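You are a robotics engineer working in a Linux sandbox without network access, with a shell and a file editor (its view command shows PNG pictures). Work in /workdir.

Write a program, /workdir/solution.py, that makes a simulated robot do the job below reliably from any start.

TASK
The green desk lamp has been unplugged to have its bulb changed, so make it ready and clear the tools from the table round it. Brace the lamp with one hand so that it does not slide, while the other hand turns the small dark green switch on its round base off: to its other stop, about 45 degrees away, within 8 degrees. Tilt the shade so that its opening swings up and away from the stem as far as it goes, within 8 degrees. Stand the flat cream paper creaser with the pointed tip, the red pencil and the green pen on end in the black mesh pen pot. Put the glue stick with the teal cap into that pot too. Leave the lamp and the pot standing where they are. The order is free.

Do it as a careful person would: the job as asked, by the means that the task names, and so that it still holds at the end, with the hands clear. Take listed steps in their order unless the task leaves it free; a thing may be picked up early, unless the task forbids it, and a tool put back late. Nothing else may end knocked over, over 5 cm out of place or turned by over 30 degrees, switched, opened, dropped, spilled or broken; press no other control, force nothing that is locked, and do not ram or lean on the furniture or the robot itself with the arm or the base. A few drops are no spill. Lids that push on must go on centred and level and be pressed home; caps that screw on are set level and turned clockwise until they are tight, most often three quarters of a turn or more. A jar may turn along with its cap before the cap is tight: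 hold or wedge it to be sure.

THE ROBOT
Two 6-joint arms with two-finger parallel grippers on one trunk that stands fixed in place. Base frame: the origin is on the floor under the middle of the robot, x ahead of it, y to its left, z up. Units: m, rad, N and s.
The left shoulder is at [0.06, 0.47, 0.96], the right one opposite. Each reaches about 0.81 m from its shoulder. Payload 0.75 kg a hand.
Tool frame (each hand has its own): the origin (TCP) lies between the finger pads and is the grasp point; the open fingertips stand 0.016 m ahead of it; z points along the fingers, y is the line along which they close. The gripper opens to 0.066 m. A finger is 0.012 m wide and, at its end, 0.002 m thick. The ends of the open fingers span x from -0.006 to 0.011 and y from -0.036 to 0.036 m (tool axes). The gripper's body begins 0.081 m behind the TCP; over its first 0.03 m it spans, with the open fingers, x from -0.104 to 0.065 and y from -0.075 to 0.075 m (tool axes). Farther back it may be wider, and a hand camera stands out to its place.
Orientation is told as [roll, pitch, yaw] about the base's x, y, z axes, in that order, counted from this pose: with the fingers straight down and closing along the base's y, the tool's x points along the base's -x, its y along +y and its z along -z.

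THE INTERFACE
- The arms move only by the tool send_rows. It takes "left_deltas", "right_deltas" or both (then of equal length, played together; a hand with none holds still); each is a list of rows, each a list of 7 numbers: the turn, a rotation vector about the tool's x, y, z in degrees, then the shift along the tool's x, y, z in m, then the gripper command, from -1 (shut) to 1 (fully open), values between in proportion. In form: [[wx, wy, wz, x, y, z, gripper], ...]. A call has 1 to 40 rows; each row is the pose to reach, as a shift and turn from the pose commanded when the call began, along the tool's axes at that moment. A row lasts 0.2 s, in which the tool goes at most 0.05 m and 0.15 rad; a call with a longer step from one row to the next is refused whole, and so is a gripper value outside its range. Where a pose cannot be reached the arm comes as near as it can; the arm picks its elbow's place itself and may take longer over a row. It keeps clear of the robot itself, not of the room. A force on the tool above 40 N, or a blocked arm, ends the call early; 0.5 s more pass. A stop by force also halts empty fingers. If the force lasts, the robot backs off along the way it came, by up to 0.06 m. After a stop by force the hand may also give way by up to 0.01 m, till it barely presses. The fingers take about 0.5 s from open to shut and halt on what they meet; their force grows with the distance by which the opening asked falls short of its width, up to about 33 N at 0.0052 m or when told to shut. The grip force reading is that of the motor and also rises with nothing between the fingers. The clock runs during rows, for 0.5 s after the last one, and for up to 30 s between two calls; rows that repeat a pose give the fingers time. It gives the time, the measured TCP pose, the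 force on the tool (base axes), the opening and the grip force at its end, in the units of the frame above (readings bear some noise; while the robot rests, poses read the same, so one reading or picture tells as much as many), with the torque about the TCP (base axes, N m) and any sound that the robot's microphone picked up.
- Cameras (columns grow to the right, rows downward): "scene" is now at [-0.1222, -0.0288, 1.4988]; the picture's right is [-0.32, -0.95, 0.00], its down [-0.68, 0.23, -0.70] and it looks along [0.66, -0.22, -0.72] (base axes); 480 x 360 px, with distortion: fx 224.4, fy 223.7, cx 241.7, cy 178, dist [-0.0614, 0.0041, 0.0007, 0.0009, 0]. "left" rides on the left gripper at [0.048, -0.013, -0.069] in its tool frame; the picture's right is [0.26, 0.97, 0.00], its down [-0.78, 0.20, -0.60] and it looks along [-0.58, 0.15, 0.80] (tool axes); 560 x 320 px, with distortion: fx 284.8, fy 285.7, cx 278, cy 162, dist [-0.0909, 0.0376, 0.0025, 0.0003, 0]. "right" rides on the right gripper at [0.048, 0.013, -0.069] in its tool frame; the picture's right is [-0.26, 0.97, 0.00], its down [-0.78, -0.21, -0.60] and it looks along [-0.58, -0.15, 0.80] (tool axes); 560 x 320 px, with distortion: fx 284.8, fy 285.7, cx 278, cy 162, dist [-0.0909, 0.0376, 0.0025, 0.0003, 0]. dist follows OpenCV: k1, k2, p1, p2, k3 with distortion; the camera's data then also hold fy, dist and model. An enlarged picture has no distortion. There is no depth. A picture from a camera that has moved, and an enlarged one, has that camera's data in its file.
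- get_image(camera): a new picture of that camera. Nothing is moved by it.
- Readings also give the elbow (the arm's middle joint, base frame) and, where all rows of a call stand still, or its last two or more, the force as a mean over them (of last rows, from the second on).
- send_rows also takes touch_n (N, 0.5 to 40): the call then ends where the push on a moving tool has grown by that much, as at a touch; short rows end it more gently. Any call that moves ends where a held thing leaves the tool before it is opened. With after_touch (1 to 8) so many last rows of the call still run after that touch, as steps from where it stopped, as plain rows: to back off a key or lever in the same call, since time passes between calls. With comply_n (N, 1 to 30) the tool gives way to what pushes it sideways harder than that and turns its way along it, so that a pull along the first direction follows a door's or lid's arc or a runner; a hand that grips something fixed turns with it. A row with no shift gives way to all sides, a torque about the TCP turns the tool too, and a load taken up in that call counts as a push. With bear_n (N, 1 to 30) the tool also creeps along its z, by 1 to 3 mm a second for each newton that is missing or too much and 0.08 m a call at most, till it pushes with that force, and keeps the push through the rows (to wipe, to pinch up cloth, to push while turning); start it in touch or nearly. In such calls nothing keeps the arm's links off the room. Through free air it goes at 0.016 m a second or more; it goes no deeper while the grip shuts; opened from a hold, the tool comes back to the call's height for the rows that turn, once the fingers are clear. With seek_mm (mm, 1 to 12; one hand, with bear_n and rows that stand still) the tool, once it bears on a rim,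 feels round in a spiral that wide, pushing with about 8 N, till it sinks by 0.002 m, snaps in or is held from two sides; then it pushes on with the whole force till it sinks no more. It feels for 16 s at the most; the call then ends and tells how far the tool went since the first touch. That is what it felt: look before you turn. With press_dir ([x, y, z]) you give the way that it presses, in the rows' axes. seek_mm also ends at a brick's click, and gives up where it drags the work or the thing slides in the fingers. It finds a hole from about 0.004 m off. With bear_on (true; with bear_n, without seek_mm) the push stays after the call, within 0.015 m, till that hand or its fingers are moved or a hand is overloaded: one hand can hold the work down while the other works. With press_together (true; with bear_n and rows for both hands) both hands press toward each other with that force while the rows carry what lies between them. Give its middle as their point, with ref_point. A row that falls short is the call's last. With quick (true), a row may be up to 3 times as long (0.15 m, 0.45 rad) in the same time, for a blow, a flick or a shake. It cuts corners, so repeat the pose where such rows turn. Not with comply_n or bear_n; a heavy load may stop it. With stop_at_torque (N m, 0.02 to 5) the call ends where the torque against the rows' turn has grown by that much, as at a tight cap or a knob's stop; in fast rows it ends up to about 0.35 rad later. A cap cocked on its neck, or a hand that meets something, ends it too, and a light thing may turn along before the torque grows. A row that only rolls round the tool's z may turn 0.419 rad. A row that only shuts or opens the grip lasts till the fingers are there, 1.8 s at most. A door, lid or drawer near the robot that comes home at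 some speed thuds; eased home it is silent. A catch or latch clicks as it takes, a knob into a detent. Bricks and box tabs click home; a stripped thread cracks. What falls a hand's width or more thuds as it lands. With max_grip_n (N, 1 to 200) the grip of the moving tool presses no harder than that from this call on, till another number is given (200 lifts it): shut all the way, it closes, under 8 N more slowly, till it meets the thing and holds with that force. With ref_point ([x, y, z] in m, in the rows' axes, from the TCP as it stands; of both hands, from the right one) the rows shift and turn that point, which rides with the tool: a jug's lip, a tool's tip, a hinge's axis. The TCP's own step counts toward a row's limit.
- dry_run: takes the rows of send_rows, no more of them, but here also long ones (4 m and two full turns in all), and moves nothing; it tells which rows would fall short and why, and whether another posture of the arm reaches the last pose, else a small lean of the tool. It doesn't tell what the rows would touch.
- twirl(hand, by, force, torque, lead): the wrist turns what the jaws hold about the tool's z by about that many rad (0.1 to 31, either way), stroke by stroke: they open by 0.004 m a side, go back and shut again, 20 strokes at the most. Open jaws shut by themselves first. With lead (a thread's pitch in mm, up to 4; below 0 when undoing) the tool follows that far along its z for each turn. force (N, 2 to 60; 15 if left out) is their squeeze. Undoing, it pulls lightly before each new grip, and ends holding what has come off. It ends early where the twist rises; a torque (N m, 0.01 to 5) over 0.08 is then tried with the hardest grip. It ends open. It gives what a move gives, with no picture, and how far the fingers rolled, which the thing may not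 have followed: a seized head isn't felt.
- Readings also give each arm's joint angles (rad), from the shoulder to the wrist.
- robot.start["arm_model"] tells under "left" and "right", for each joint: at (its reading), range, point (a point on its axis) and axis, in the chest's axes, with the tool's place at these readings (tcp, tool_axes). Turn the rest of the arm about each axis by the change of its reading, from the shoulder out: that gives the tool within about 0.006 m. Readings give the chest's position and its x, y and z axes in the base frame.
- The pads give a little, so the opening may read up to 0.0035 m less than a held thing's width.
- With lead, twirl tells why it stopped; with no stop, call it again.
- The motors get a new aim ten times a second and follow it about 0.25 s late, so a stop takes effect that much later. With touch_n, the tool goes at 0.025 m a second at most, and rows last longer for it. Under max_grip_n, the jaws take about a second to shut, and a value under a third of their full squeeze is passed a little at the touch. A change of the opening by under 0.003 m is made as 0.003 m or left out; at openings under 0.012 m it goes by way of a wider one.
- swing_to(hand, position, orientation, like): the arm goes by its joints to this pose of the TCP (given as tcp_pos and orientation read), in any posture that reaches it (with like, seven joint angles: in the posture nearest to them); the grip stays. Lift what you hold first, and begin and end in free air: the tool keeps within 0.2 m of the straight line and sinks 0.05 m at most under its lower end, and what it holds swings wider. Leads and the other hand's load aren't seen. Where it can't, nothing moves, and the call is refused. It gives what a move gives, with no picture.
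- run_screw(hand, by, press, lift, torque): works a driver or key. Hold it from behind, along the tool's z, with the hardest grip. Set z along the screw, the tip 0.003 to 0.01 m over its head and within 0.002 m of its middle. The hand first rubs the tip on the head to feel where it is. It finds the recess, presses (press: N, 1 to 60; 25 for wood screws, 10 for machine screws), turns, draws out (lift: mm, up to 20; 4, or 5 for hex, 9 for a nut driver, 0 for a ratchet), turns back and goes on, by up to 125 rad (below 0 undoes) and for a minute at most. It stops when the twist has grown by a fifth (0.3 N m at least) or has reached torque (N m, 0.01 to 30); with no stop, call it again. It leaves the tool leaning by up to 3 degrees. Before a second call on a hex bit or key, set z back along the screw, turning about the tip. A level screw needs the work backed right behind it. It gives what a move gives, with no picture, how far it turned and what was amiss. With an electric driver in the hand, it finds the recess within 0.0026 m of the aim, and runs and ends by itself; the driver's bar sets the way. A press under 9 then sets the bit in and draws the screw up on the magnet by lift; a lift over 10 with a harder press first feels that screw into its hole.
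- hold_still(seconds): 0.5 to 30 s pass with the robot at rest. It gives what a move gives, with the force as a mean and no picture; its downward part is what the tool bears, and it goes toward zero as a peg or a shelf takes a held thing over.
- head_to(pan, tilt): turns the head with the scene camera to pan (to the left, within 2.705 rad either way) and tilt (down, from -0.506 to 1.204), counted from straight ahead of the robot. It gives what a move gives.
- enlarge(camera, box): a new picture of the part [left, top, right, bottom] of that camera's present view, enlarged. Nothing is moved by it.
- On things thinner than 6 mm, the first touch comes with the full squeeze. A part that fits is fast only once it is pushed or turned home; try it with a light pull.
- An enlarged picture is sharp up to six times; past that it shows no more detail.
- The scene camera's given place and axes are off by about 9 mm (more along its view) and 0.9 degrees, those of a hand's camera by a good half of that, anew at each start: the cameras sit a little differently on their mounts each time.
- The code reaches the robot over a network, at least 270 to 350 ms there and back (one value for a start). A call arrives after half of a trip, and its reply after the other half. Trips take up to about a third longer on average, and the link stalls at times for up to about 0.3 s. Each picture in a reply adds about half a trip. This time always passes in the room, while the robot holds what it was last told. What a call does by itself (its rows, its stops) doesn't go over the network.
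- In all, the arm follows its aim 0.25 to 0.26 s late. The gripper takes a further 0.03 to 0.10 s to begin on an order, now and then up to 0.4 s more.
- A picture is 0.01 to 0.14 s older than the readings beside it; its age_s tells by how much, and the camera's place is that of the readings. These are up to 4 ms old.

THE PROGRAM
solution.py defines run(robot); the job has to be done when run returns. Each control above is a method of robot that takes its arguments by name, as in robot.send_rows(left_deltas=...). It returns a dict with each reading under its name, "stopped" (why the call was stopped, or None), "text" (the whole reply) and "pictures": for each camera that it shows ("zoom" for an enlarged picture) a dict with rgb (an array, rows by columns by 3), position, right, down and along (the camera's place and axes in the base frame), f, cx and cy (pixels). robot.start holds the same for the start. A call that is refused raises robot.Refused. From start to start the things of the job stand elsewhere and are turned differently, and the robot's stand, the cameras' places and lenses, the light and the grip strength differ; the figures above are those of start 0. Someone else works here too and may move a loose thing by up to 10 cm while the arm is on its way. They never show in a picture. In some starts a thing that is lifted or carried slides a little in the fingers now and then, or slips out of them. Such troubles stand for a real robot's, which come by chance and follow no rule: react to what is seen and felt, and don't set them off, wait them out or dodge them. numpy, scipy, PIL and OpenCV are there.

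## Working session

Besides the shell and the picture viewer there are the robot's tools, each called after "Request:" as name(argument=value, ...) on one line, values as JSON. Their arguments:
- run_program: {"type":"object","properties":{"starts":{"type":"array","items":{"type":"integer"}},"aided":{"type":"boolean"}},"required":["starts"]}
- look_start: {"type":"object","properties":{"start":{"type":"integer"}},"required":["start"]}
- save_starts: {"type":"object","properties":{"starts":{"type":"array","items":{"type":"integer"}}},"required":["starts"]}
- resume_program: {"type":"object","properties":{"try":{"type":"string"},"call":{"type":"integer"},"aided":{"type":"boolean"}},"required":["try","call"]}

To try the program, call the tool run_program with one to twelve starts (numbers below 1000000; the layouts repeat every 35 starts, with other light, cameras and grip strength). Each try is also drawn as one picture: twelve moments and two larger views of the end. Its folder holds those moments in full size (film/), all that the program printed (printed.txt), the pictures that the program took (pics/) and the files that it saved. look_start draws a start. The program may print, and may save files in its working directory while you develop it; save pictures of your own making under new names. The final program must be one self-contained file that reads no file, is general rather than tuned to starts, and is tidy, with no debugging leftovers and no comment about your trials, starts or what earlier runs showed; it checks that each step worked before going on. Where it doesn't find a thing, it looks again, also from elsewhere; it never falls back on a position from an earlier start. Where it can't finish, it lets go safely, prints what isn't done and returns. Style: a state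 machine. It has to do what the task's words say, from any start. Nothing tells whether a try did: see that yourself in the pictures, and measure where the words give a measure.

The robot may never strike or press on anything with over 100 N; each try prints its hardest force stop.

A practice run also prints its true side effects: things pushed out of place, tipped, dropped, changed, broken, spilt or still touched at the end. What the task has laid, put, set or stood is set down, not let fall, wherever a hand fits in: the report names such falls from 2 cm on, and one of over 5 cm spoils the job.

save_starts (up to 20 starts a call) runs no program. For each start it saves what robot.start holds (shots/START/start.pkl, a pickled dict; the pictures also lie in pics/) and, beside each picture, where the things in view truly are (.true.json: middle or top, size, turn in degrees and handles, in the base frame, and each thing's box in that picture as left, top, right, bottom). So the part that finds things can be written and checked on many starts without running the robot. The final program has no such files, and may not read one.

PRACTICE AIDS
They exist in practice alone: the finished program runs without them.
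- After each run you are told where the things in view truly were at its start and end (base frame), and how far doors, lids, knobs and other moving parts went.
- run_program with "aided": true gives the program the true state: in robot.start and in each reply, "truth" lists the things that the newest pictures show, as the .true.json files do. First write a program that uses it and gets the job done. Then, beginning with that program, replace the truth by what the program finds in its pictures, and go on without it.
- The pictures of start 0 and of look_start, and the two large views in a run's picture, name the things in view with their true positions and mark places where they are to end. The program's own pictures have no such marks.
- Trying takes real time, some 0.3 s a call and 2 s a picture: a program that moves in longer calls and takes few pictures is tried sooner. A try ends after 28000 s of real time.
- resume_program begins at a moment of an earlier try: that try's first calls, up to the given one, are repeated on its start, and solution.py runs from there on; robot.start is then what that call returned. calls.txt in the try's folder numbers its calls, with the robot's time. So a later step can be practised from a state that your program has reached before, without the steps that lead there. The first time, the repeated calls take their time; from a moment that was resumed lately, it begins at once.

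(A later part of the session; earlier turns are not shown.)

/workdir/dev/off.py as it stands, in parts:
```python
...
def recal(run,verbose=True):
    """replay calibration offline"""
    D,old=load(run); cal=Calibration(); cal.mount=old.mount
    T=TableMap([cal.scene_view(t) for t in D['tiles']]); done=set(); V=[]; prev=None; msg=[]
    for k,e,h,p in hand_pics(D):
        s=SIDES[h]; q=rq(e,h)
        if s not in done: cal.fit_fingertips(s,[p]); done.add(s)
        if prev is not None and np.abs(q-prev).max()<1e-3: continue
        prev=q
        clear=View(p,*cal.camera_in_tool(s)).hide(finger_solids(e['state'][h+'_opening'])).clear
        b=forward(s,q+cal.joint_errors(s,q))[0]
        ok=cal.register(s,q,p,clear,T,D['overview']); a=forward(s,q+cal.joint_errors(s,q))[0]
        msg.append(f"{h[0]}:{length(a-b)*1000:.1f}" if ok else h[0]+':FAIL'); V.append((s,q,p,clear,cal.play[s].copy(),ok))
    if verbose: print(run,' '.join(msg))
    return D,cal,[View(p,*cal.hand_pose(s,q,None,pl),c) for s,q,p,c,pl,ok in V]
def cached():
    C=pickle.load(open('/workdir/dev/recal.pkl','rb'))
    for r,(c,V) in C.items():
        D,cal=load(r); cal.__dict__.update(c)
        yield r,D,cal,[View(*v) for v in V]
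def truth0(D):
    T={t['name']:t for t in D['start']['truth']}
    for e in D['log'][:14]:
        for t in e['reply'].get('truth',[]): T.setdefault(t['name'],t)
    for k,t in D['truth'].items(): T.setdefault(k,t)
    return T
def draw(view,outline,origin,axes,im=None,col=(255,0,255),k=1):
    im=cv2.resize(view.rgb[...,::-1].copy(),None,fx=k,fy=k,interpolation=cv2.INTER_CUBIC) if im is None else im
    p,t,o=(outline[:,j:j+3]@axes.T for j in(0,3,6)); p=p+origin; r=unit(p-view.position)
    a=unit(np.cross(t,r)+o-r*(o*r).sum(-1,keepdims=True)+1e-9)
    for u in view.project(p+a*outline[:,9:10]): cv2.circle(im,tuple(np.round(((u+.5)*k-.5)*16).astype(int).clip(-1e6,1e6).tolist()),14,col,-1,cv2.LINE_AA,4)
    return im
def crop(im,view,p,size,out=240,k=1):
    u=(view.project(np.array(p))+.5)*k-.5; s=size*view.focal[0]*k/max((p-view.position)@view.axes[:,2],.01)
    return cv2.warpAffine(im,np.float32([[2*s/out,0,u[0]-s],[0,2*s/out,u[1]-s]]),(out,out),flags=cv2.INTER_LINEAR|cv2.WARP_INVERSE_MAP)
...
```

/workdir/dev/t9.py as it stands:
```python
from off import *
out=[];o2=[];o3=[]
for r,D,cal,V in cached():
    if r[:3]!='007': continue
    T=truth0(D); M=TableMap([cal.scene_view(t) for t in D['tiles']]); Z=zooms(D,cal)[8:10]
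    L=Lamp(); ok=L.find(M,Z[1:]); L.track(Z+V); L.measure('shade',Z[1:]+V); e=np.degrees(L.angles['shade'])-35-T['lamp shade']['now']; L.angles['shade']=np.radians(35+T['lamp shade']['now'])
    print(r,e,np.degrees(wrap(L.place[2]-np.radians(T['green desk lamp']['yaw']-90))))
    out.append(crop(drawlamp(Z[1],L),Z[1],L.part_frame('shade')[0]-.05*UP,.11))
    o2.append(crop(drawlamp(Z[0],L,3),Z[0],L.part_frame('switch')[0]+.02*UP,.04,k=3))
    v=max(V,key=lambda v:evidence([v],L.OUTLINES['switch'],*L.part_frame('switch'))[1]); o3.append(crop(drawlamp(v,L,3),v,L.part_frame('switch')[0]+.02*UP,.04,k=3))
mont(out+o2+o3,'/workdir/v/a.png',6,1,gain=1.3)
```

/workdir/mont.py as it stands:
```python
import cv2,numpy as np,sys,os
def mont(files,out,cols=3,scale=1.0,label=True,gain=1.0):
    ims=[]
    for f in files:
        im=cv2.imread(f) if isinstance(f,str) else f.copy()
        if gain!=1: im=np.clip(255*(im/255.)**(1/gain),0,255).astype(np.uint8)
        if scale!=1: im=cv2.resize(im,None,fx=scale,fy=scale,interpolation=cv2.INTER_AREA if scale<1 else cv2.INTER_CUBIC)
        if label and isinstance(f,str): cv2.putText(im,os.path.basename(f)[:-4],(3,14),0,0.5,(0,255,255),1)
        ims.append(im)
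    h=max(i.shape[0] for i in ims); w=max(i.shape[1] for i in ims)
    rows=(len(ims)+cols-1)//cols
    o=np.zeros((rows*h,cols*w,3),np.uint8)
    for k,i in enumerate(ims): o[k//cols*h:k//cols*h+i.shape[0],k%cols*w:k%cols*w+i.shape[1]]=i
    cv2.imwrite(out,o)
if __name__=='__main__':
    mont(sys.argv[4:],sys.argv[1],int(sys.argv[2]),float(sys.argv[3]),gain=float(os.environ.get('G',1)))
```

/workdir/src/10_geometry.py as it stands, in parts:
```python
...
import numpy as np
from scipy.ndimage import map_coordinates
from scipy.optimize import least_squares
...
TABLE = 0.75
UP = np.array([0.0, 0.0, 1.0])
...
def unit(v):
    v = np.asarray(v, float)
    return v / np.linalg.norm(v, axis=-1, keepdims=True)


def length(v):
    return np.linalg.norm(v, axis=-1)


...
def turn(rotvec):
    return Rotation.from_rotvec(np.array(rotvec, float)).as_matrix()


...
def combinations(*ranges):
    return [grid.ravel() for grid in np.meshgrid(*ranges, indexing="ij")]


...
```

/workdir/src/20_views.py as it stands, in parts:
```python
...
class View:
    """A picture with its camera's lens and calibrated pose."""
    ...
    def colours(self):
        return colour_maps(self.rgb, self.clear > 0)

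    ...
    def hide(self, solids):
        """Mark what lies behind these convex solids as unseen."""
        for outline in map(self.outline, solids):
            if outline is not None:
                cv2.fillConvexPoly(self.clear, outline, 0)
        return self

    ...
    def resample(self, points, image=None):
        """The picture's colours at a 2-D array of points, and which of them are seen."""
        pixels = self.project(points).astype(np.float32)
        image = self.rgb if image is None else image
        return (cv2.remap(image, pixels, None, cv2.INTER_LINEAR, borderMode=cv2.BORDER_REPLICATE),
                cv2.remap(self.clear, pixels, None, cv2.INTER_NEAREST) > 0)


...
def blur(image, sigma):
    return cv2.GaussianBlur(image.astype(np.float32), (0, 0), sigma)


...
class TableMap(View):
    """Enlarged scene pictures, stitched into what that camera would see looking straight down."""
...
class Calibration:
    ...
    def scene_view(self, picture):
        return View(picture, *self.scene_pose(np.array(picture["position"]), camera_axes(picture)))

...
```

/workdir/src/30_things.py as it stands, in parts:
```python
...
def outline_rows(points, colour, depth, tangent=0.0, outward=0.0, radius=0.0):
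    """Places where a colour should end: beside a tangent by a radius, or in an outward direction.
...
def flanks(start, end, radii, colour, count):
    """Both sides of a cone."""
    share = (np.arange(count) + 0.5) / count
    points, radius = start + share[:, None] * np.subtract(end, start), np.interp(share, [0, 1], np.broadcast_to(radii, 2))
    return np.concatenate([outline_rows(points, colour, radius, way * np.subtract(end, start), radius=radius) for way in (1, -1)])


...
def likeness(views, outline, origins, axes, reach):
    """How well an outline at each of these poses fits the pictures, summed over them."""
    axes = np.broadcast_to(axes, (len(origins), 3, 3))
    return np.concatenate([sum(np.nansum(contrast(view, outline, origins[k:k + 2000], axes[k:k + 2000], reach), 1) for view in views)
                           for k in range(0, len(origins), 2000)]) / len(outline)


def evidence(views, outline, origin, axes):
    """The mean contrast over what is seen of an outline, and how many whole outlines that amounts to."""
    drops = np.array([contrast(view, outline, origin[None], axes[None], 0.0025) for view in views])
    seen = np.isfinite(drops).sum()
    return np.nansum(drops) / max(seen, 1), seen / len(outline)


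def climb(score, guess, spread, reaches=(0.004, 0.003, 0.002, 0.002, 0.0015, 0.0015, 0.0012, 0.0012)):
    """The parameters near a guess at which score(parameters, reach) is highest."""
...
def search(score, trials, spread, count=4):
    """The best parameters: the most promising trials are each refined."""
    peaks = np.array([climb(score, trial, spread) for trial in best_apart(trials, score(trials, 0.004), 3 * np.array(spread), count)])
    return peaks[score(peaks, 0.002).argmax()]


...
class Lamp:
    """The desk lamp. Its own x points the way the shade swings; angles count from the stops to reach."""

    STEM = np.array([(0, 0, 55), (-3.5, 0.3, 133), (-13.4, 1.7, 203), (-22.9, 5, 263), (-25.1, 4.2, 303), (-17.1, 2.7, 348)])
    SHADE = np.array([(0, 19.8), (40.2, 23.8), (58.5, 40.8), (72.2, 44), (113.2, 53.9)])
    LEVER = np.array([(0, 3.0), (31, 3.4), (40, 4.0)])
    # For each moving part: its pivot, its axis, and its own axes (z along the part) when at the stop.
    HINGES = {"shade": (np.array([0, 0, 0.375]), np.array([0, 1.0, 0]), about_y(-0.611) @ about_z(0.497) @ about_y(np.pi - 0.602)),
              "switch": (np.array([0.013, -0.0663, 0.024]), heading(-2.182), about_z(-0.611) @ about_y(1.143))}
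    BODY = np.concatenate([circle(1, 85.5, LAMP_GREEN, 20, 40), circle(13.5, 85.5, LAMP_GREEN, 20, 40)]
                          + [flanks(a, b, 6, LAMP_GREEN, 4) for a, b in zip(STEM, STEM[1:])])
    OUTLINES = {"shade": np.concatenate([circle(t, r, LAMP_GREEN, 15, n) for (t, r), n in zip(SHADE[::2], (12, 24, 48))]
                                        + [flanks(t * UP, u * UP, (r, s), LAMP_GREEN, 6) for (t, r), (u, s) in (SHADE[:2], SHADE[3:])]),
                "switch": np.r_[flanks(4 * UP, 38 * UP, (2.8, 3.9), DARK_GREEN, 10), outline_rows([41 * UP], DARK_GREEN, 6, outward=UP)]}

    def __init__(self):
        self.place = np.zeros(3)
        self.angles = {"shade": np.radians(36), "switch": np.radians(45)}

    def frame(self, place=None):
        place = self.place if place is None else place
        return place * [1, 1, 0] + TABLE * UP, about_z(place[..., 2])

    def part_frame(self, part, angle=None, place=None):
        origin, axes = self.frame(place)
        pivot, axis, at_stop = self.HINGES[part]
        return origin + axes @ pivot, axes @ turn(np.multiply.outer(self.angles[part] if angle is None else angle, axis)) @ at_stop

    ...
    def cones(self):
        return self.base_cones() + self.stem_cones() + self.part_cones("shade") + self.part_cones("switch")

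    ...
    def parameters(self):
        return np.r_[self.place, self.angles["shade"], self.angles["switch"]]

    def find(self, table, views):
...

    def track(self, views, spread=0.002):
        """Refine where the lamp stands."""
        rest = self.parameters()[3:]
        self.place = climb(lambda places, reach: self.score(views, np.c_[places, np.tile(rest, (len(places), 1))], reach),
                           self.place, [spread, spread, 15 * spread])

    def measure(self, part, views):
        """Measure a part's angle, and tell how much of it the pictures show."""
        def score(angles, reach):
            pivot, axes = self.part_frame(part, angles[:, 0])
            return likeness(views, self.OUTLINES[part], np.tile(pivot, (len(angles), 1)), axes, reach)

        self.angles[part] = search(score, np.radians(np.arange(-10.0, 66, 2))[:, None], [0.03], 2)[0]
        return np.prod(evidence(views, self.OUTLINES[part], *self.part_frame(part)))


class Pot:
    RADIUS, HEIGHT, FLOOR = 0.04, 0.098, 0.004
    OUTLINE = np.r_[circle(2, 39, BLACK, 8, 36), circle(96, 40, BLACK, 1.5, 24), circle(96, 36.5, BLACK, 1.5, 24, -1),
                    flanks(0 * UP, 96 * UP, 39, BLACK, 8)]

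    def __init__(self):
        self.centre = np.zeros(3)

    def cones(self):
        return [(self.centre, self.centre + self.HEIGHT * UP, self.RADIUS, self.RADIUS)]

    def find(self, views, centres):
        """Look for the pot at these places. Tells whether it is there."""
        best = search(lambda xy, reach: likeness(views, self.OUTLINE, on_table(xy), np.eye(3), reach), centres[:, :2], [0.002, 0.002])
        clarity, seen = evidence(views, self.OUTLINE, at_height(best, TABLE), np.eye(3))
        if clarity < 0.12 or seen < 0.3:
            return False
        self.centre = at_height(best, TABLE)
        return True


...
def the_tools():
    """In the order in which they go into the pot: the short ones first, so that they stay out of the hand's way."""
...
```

View /workdir/v/a.png

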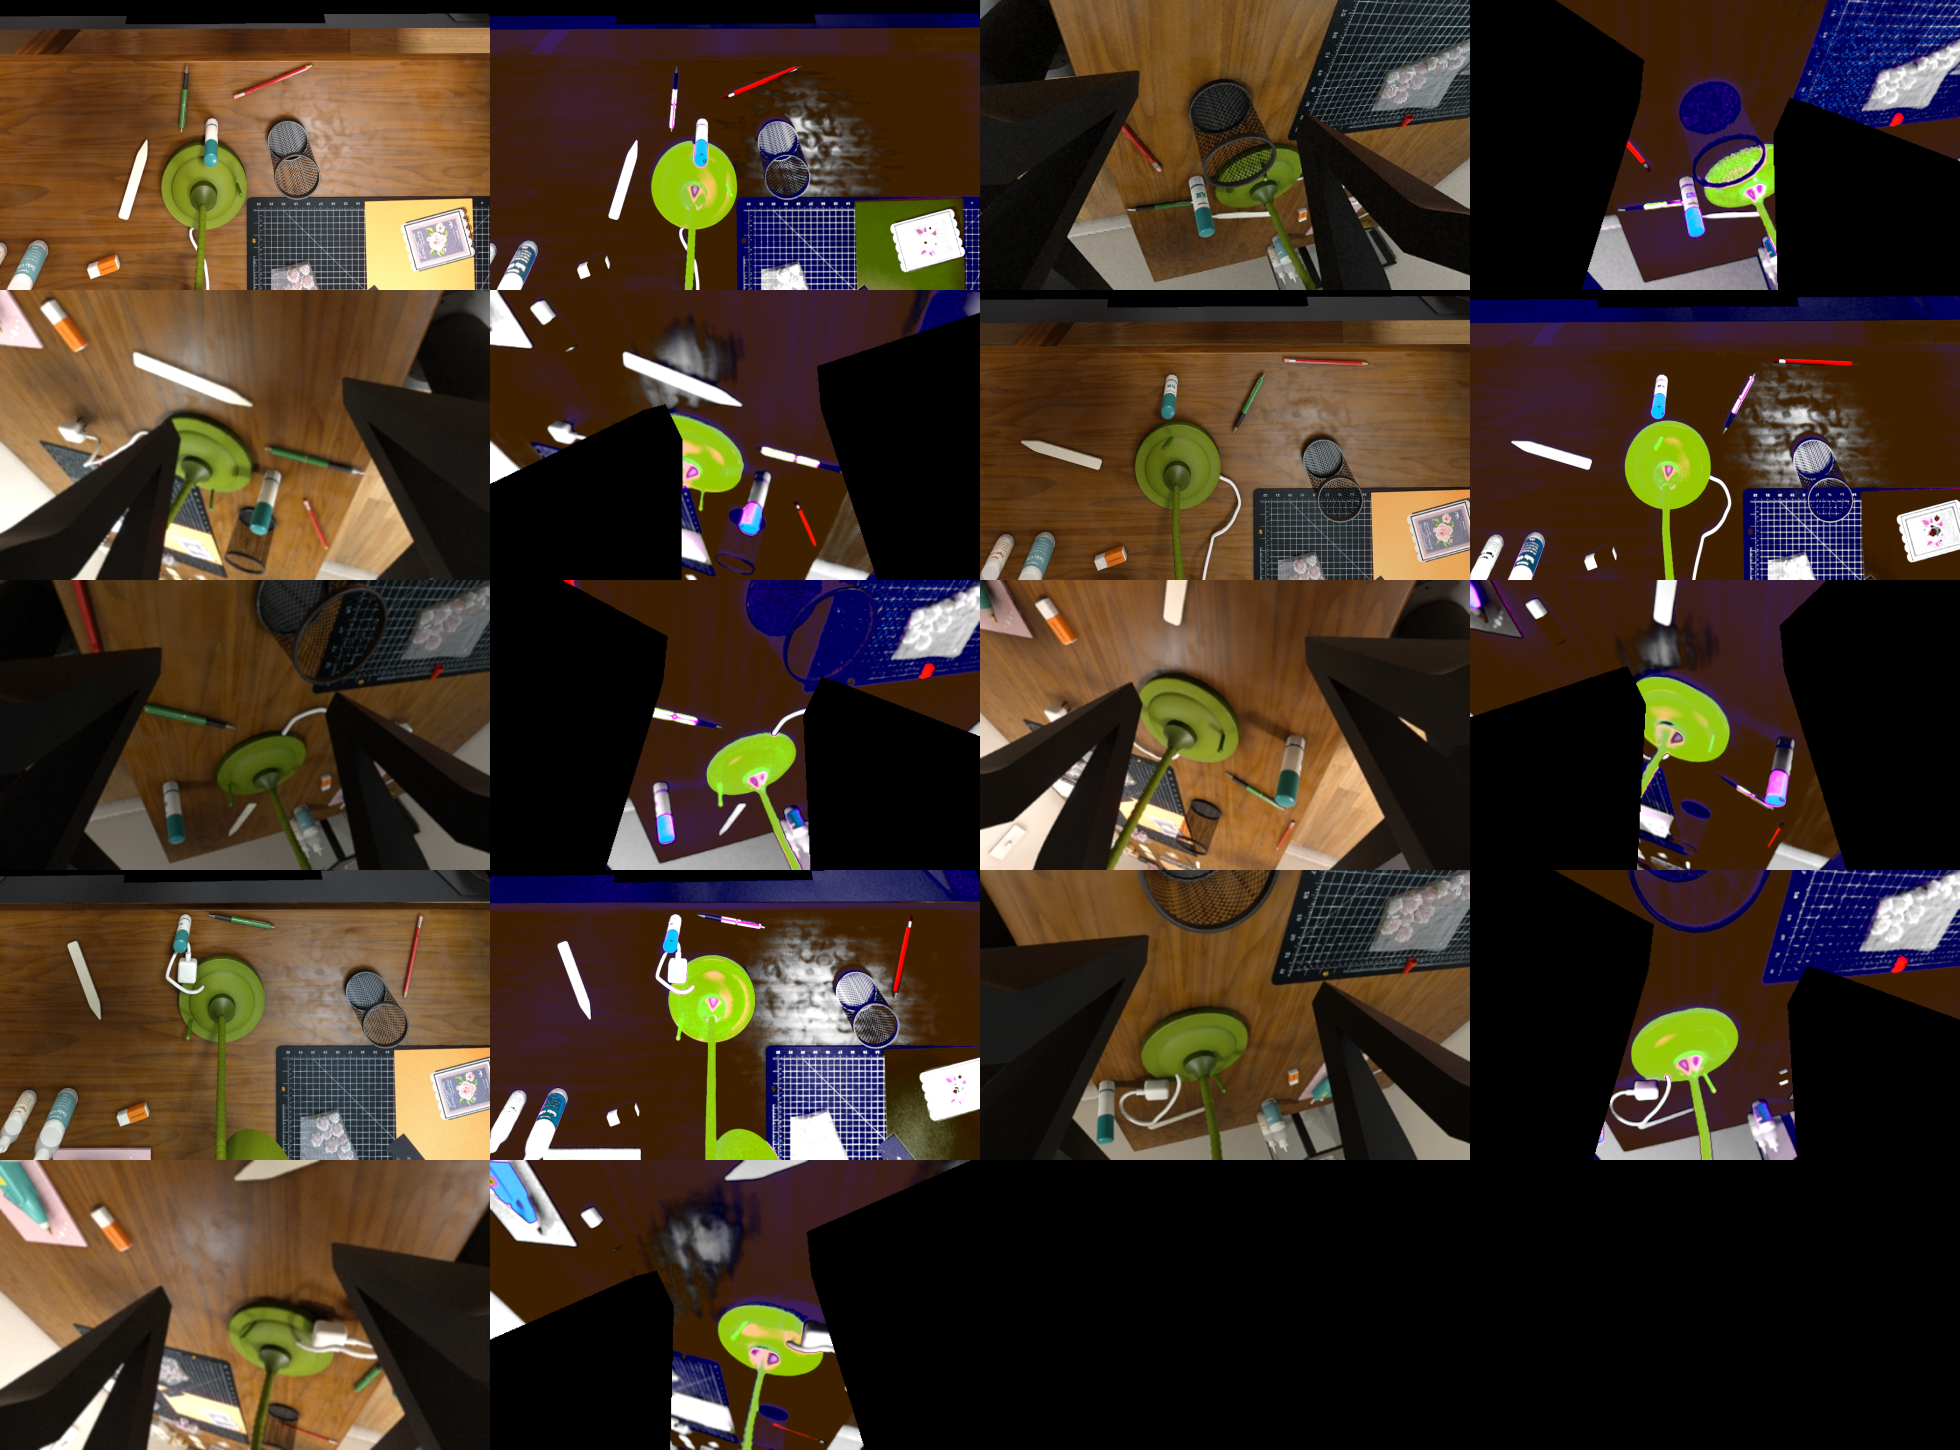

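```bash
cd /workdir/dev; rm ../v/a.png; sed -i 's/astype(int).clip(-1e6,1e6).tolist()/clip(-1e6,1e6).astype(int).tolist()/' off.py; python3 t9.py
```

```text
007_start11 -0.1519955343239147 -0.4957737101665876
007_start15 -1.549537013023 0.439543902469361
007_start26 1.3955154969367682 -1.7830913791844565
007_start27 11.671218791815512 1.1983437553045022
007_start30 0.5941300367479642 1.7920070204824796
007_start4 -1.3654644591183214 -1.663956972960218
```

View /workdir/v/a.png

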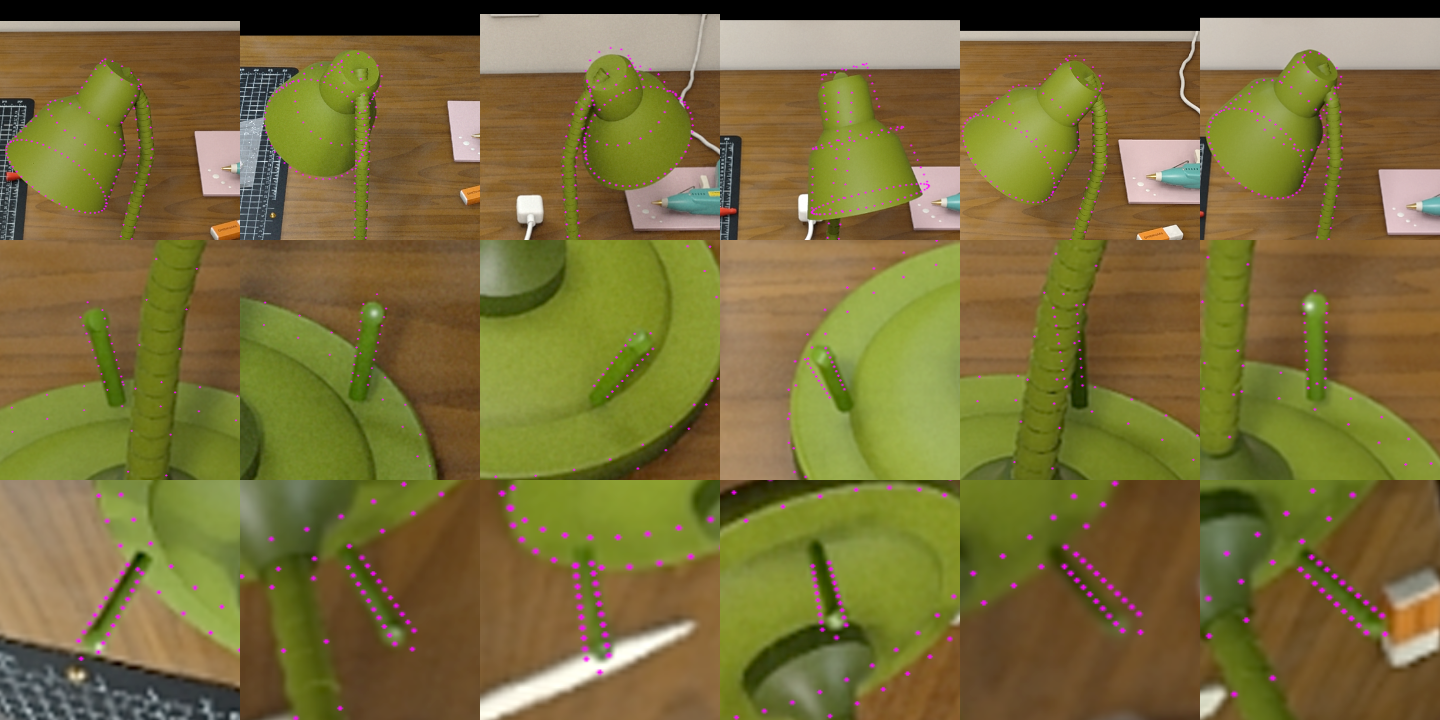

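```bash
cd /workdir; python3 - <<'EOF'
s=open('src/30_things.py').read()
a=s.index("    def track(self, views"); b=s.index("class Pot:")
s=s[:a]+'''    def track(self, views, spread=0.002):
        """Refine where the lamp stands."""
        rest = self.parameters()[3:]
        self.place = climb(lambda places, reach: self.score(views, np.c_[places, np.tile(rest, (len(places), 1))], reach),
                           self.place, [spread, spread, 15 * spread])

    def offset(self, view, spread):
        """By how much the lamp seems shifted to a hand's camera."""
        parts = [(self.BODY, *self.frame())] + [(self.OUTLINES[part], *self.part_frame(part)) for part in self.angles]

        def score(shifts, reach):
            return (sum(likeness([view], outline, origin + shifts, axes, reach * spread / 0.003) for outline, origin, axes in parts)
                    - 0.003 * (length(shifts) / spread) ** 2)

        return climb(score, np.zeros(3), [spread] * 3)

    def measure(self, part, views, spread):
        """Measure a part's angle, its pivot being known to about the spread. Tells how well the pictures show it."""
        def score(trials, reach):
            pivot, axes = self.part_frame(part, trials[:, 0])
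            return likeness(views, self.OUTLINES[part], pivot + trials[:, 1:], axes, reach) - 0.005 * (length(trials[:, 1:]) / spread) ** 2

        trials = np.array(combinations(np.radians(np.arange(-9.0, 60, 3)), *[np.array([-spread, 0, spread])] * 3)).T
        found = search(score, trials, [0.04] + [spread / 2] * 3, 3)
        self.angles[part] = found[0]
        pivot, axes = self.part_frame(part)
        return np.prod(evidence(views, self.OUTLINES[part], pivot + found[1:], axes))


'''+s[b:]
s=s.replace("flanks(4 * UP, 38 * UP, (2.8, 3.9), DARK_GREEN, 10), outline_rows([41 * UP]","flanks(2 * UP, 36 * UP, (2.6, 3.5), DARK_GREEN, 10), outline_rows([39 * UP]")
s=s.replace("LEVER = np.array([(0, 3.0), (31, 3.4), (40, 4.0)])","LEVER = np.array([(0, 2.8), (39, 3.7)])")
s+='''

def cone_corners(start, end, start_radius, end_radius, margin=0.0):
    """Points whose hull is a cone, grown by a margin."""
    along = unit(end - start)
    across = unit(np.cross(along, [0.3, 0.9, 0.01]))
    spokes = turn(np.outer(np.linspace(0, 2 * np.pi, 16, endpoint=False), along)) @ across
    return np.r_[start - margin * along + (start_radius + margin) * spokes, end + margin * along + (end_radius + margin) * spokes]


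class Clutter:
    """The room taken by the pale things on the table (cord, plug, bottles), carved out of several pictures."""

    CELL, HEIGHT = 0.005, 0.17

    def __init__(self, views, known_cones):
        self.low = np.r_[TableMap.LOW, TABLE + self.CELL]
        axes = [np.arange(low, high, self.CELL) for low, high in zip(self.low, np.r_[TableMap.HIGH, TABLE + self.HEIGHT])]
        points = np.stack(np.meshgrid(*axes, indexing="ij"), -1)
        flat = points.reshape(len(points), -1, 3)
        votes, empty = 0, False
        for view in views:
            bare = View(view.picture, view.position, view.axes, view.clear.copy()).hide([cone_corners(*cone, 0.003) for cone in known_cones])
            pale = blur(np.nan_to_num(np.maximum(view.colours[WHITE], view.colours[TEAL])) > 0.05, 1.5) > 0.45
            near = cv2.dilate((pale | (bare.clear == 0)).astype(np.uint8), np.ones((7, 7), np.uint8))
            (is_pale, seen), (is_near, _) = bare.resample(flat, cv2.dilate(pale.astype(np.uint8), np.ones((3, 3), np.uint8))), bare.resample(flat, near)
            seen &= (flat - view.position) @ view.axes[:, 2] > 0.05
            votes, empty = votes + (seen & (is_pale > 0)), empty | (seen & (is_near == 0))
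        self.taken = ((votes >= 2) & ~empty).reshape(points.shape[:-1])
        self.distances = distance_transform_edt(~self.taken) * self.CELL

    def distance(self, points):
        index = (points - self.low) / self.CELL
        inside = np.clip(np.round(index), 0, np.array(self.distances.shape) - 1).astype(int)
        return np.hypot(self.distances[inside[..., 0], inside[..., 1], inside[..., 2]], length(index - inside) * self.CELL)
'''
open('src/30_things.py','w').write(s)
EOF
sed -i 's/from scipy.ndimage import map_coordinates/from scipy.ndimage import distance_transform_edt, map_coordinates/; /least_squares/d' src/10_geometry.py
cat > dev/t10.py <<'EOF'
from off import *
out=[]
for r,D,cal,V in cached():
    T=truth0(D); M=TableMap([cal.scene_view(t) for t in D['tiles']]); V=V[:6]
    L=Lamp(); L.find(M,[cal.scene_view(D['overview'])]); P=Pot(); P.find([M],M.points[:550:4,::4].reshape(-1,3)); tools=the_tools(); [t.find([M]) for t in tools]
    t0=time.time(); C=Clutter([M]+V,L.cones()+P.cones()+sum([t.cones() for t in tools],[])); print(r,time.time()-t0,end='; ')
    h=(C.taken*np.arange(1,C.taken.shape[2]+1)).max(2)*5; h=cv2.resize(h.astype(np.float32),M.rgb.shape[1::-1],interpolation=cv2.INTER_NEAREST)
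    im=(M.rgb[...,::-1]*.6).astype(np.uint8); col=cv2.applyColorMap((h*1.5).clip(0,255).astype(np.uint8),cv2.COLORMAP_JET); im[h>0]=col[h>0]
    out.append(im[::-1,::-1][60:660,100:-50])
mont(out,'/workdir/v/a.png',3,.5)
EOF
cd dev; rm -f ../v/a.png; python3 t10.py
```

```text
006_start0 1.8099963665008545; 006_start3 1.6716139316558838; 006_start6 1.540086030960083; 007_start11 1.6061170101165771; 007_start15 1.656125545501709; 007_start26 1.6733427047729492; 007_start27 1.5919508934020996; 007_start30 1.5763895511627197; 007_start4 1.6564290523529053; 
```

View /workdir/v/a.png

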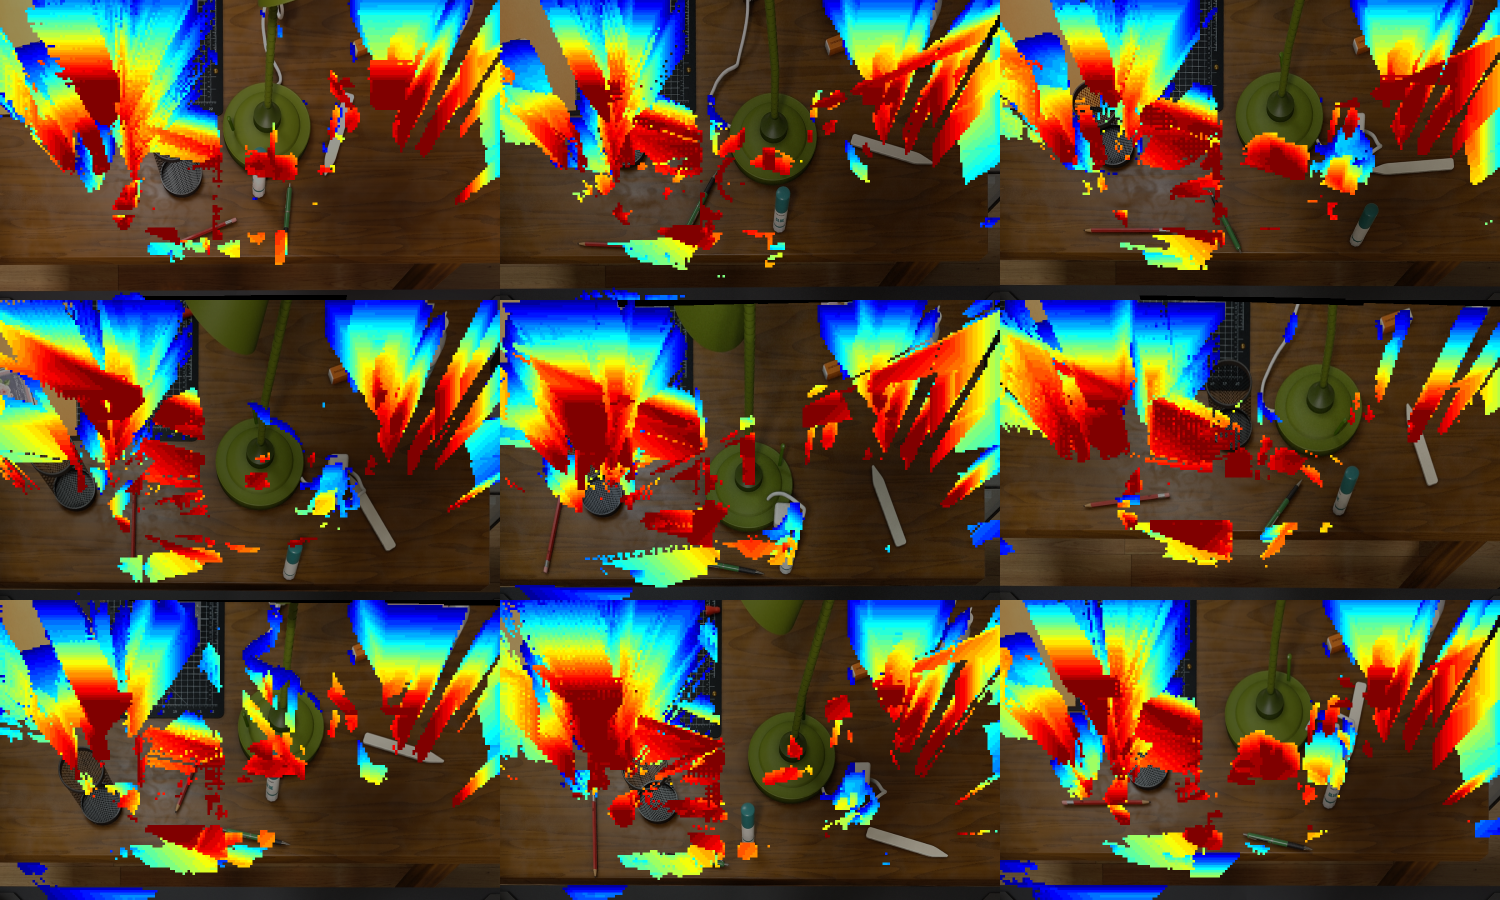

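```bash
cd /workdir; cat > dev/t10.py <<'EOF'
from off import *
out=[]
for r,D,cal,V in cached():
    if r[9:] not in('4','6','11','15'): continue
    T=truth0(D); M=TableMap([cal.scene_view(t) for t in D['tiles']]); V=V[:6]
    L=Lamp(); L.find(M,[cal.scene_view(D['overview'])]); o,R=L.frame(); p=o+R@[-.125,-.03,.02]
    for v in [M,V[4],V[5],V[1]]: out.append(crop(v.rgb[...,::-1].copy(),v,p,.11,300))
mont(out,'/workdir/v/a.png',4,1,gain=1.2)
EOF
cd dev; rm -f ../v/a.png; python3 t10.py
```

```text
(no output)
```

View /workdir/v/a.png

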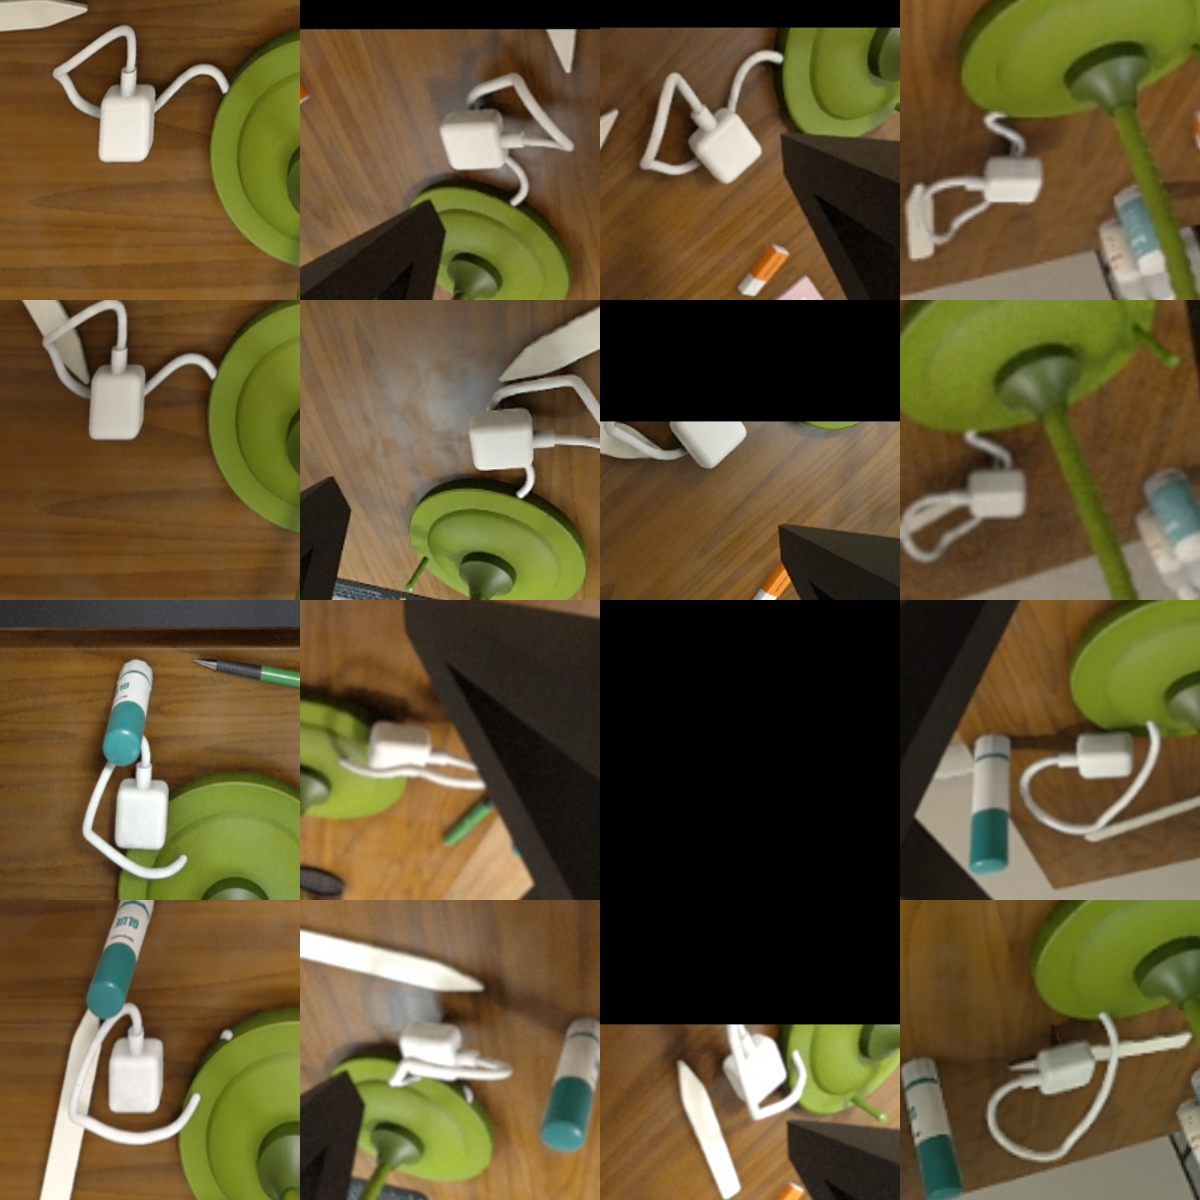

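```bash
cd /workdir; python3 - <<'EOF'
s=open('src/30_things.py').read()
a=s.index("    CELL, HEIGHT = 0.005, 0.17"); b=s.index("    def distance(self, points):")
s=s[:a]+'''    CELL, HEIGHT, LOOP_HEIGHT, LOOP_REACH = 0.005, 0.17, 0.11, 0.21

    def __init__(self, views, known_cones, lamp):
        self.low = np.r_[TableMap.LOW, TABLE + self.CELL]
        axes = [np.arange(low, high, self.CELL) for low, high in zip(self.low, np.r_[TableMap.HIGH, TABLE + self.HEIGHT])]
        points = np.stack(np.meshgrid(*axes, indexing="ij"), -1)
        votes = np.array([self.vote(view, points.reshape(len(points), -1, 3), known_cones) for view in views])
        votes = votes.reshape(-1, *points.shape[:-1])
        possible, count = (votes >= 0).all(0), votes.sum(0)
        standing = np.logical_and.accumulate(possible & (count >= 2), 2)
        loop = (length((points - lamp)[..., :2]) < self.LOOP_REACH) & (points[..., 2] < TABLE + self.LOOP_HEIGHT)
        self.taken = standing | binary_propagation(standing & loop, np.ones((3, 3, 3)), possible & loop & (count + votes[0] >= 3))
        self.distances = distance_transform_edt(~self.taken) * self.CELL

    @staticmethod
    def vote(view, points, known_cones):
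        """1 where a picture shows something pale, -1 where it shows something else, 0 where it can't tell."""
        bare = View(view.picture, view.position, view.axes, view.clear.copy()).hide([cone_corners(*cone, 0.002) for cone in known_cones])
        pale = (np.nan_to_num(np.maximum(view.colours[WHITE], view.colours[TEAL])) > 0.08).astype(np.uint8)
        pale = cv2.morphologyEx(pale, cv2.MORPH_OPEN, np.ones((3, 3), np.uint8))
        marks = cv2.dilate(pale, np.ones((3, 3), np.uint8)) + cv2.dilate(pale | (1 - bare.clear), np.ones((7, 7), np.uint8))
        marks, seen = bare.resample(points, marks)
        return (marks.astype(np.int8) - 1) * (seen & ((points - view.position) @ view.axes[:, 2] > 0.05))

'''+s[b:]
open('src/30_things.py','w').write(s)
EOF
sed -i 's/from scipy.ndimage import distance/from scipy.ndimage import binary_propagation, distance/' src/10_geometry.py
cat > dev/t10.py <<'EOF'
from off import *
out=[]
for r,D,cal,V in cached():
    T=truth0(D); M=TableMap([cal.scene_view(t) for t in D['tiles']]); V=V[:6]
    L=Lamp(); L.find(M,[cal.scene_view(D['overview'])]); P=Pot(); P.find([M],M.points[:550:4,::4].reshape(-1,3)); tools=the_tools(); [t.find([M]) for t in tools]
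    C=Clutter([M]+V,L.cones()+P.cones()+sum([t.cones() for t in tools],[]),L.frame()[0])
    out.append(showclutter(M,C))
mont(out,'/workdir/v/a.png',3,.45)
EOF
cat >> dev/off.py <<'EOF'
def showclutter(M,C):
    h=(C.taken*np.arange(1,C.taken.shape[2]+1)).max(2)*5; h=cv2.resize(h.astype(np.float32),M.rgb.shape[1::-1],interpolation=cv2.INTER_NEAREST)
    im=(M.rgb[...,::-1]*.6).astype(np.uint8); col=cv2.applyColorMap((h*1.5).clip(0,255).astype(np.uint8),cv2.COLORMAP_JET); im[h>0]=col[h>0]
    return im[::-1,::-1][60:660,100:-50]
EOF
cd dev; rm -f ../v/a.png; python3 t10.py
```

```text
(no output)
```

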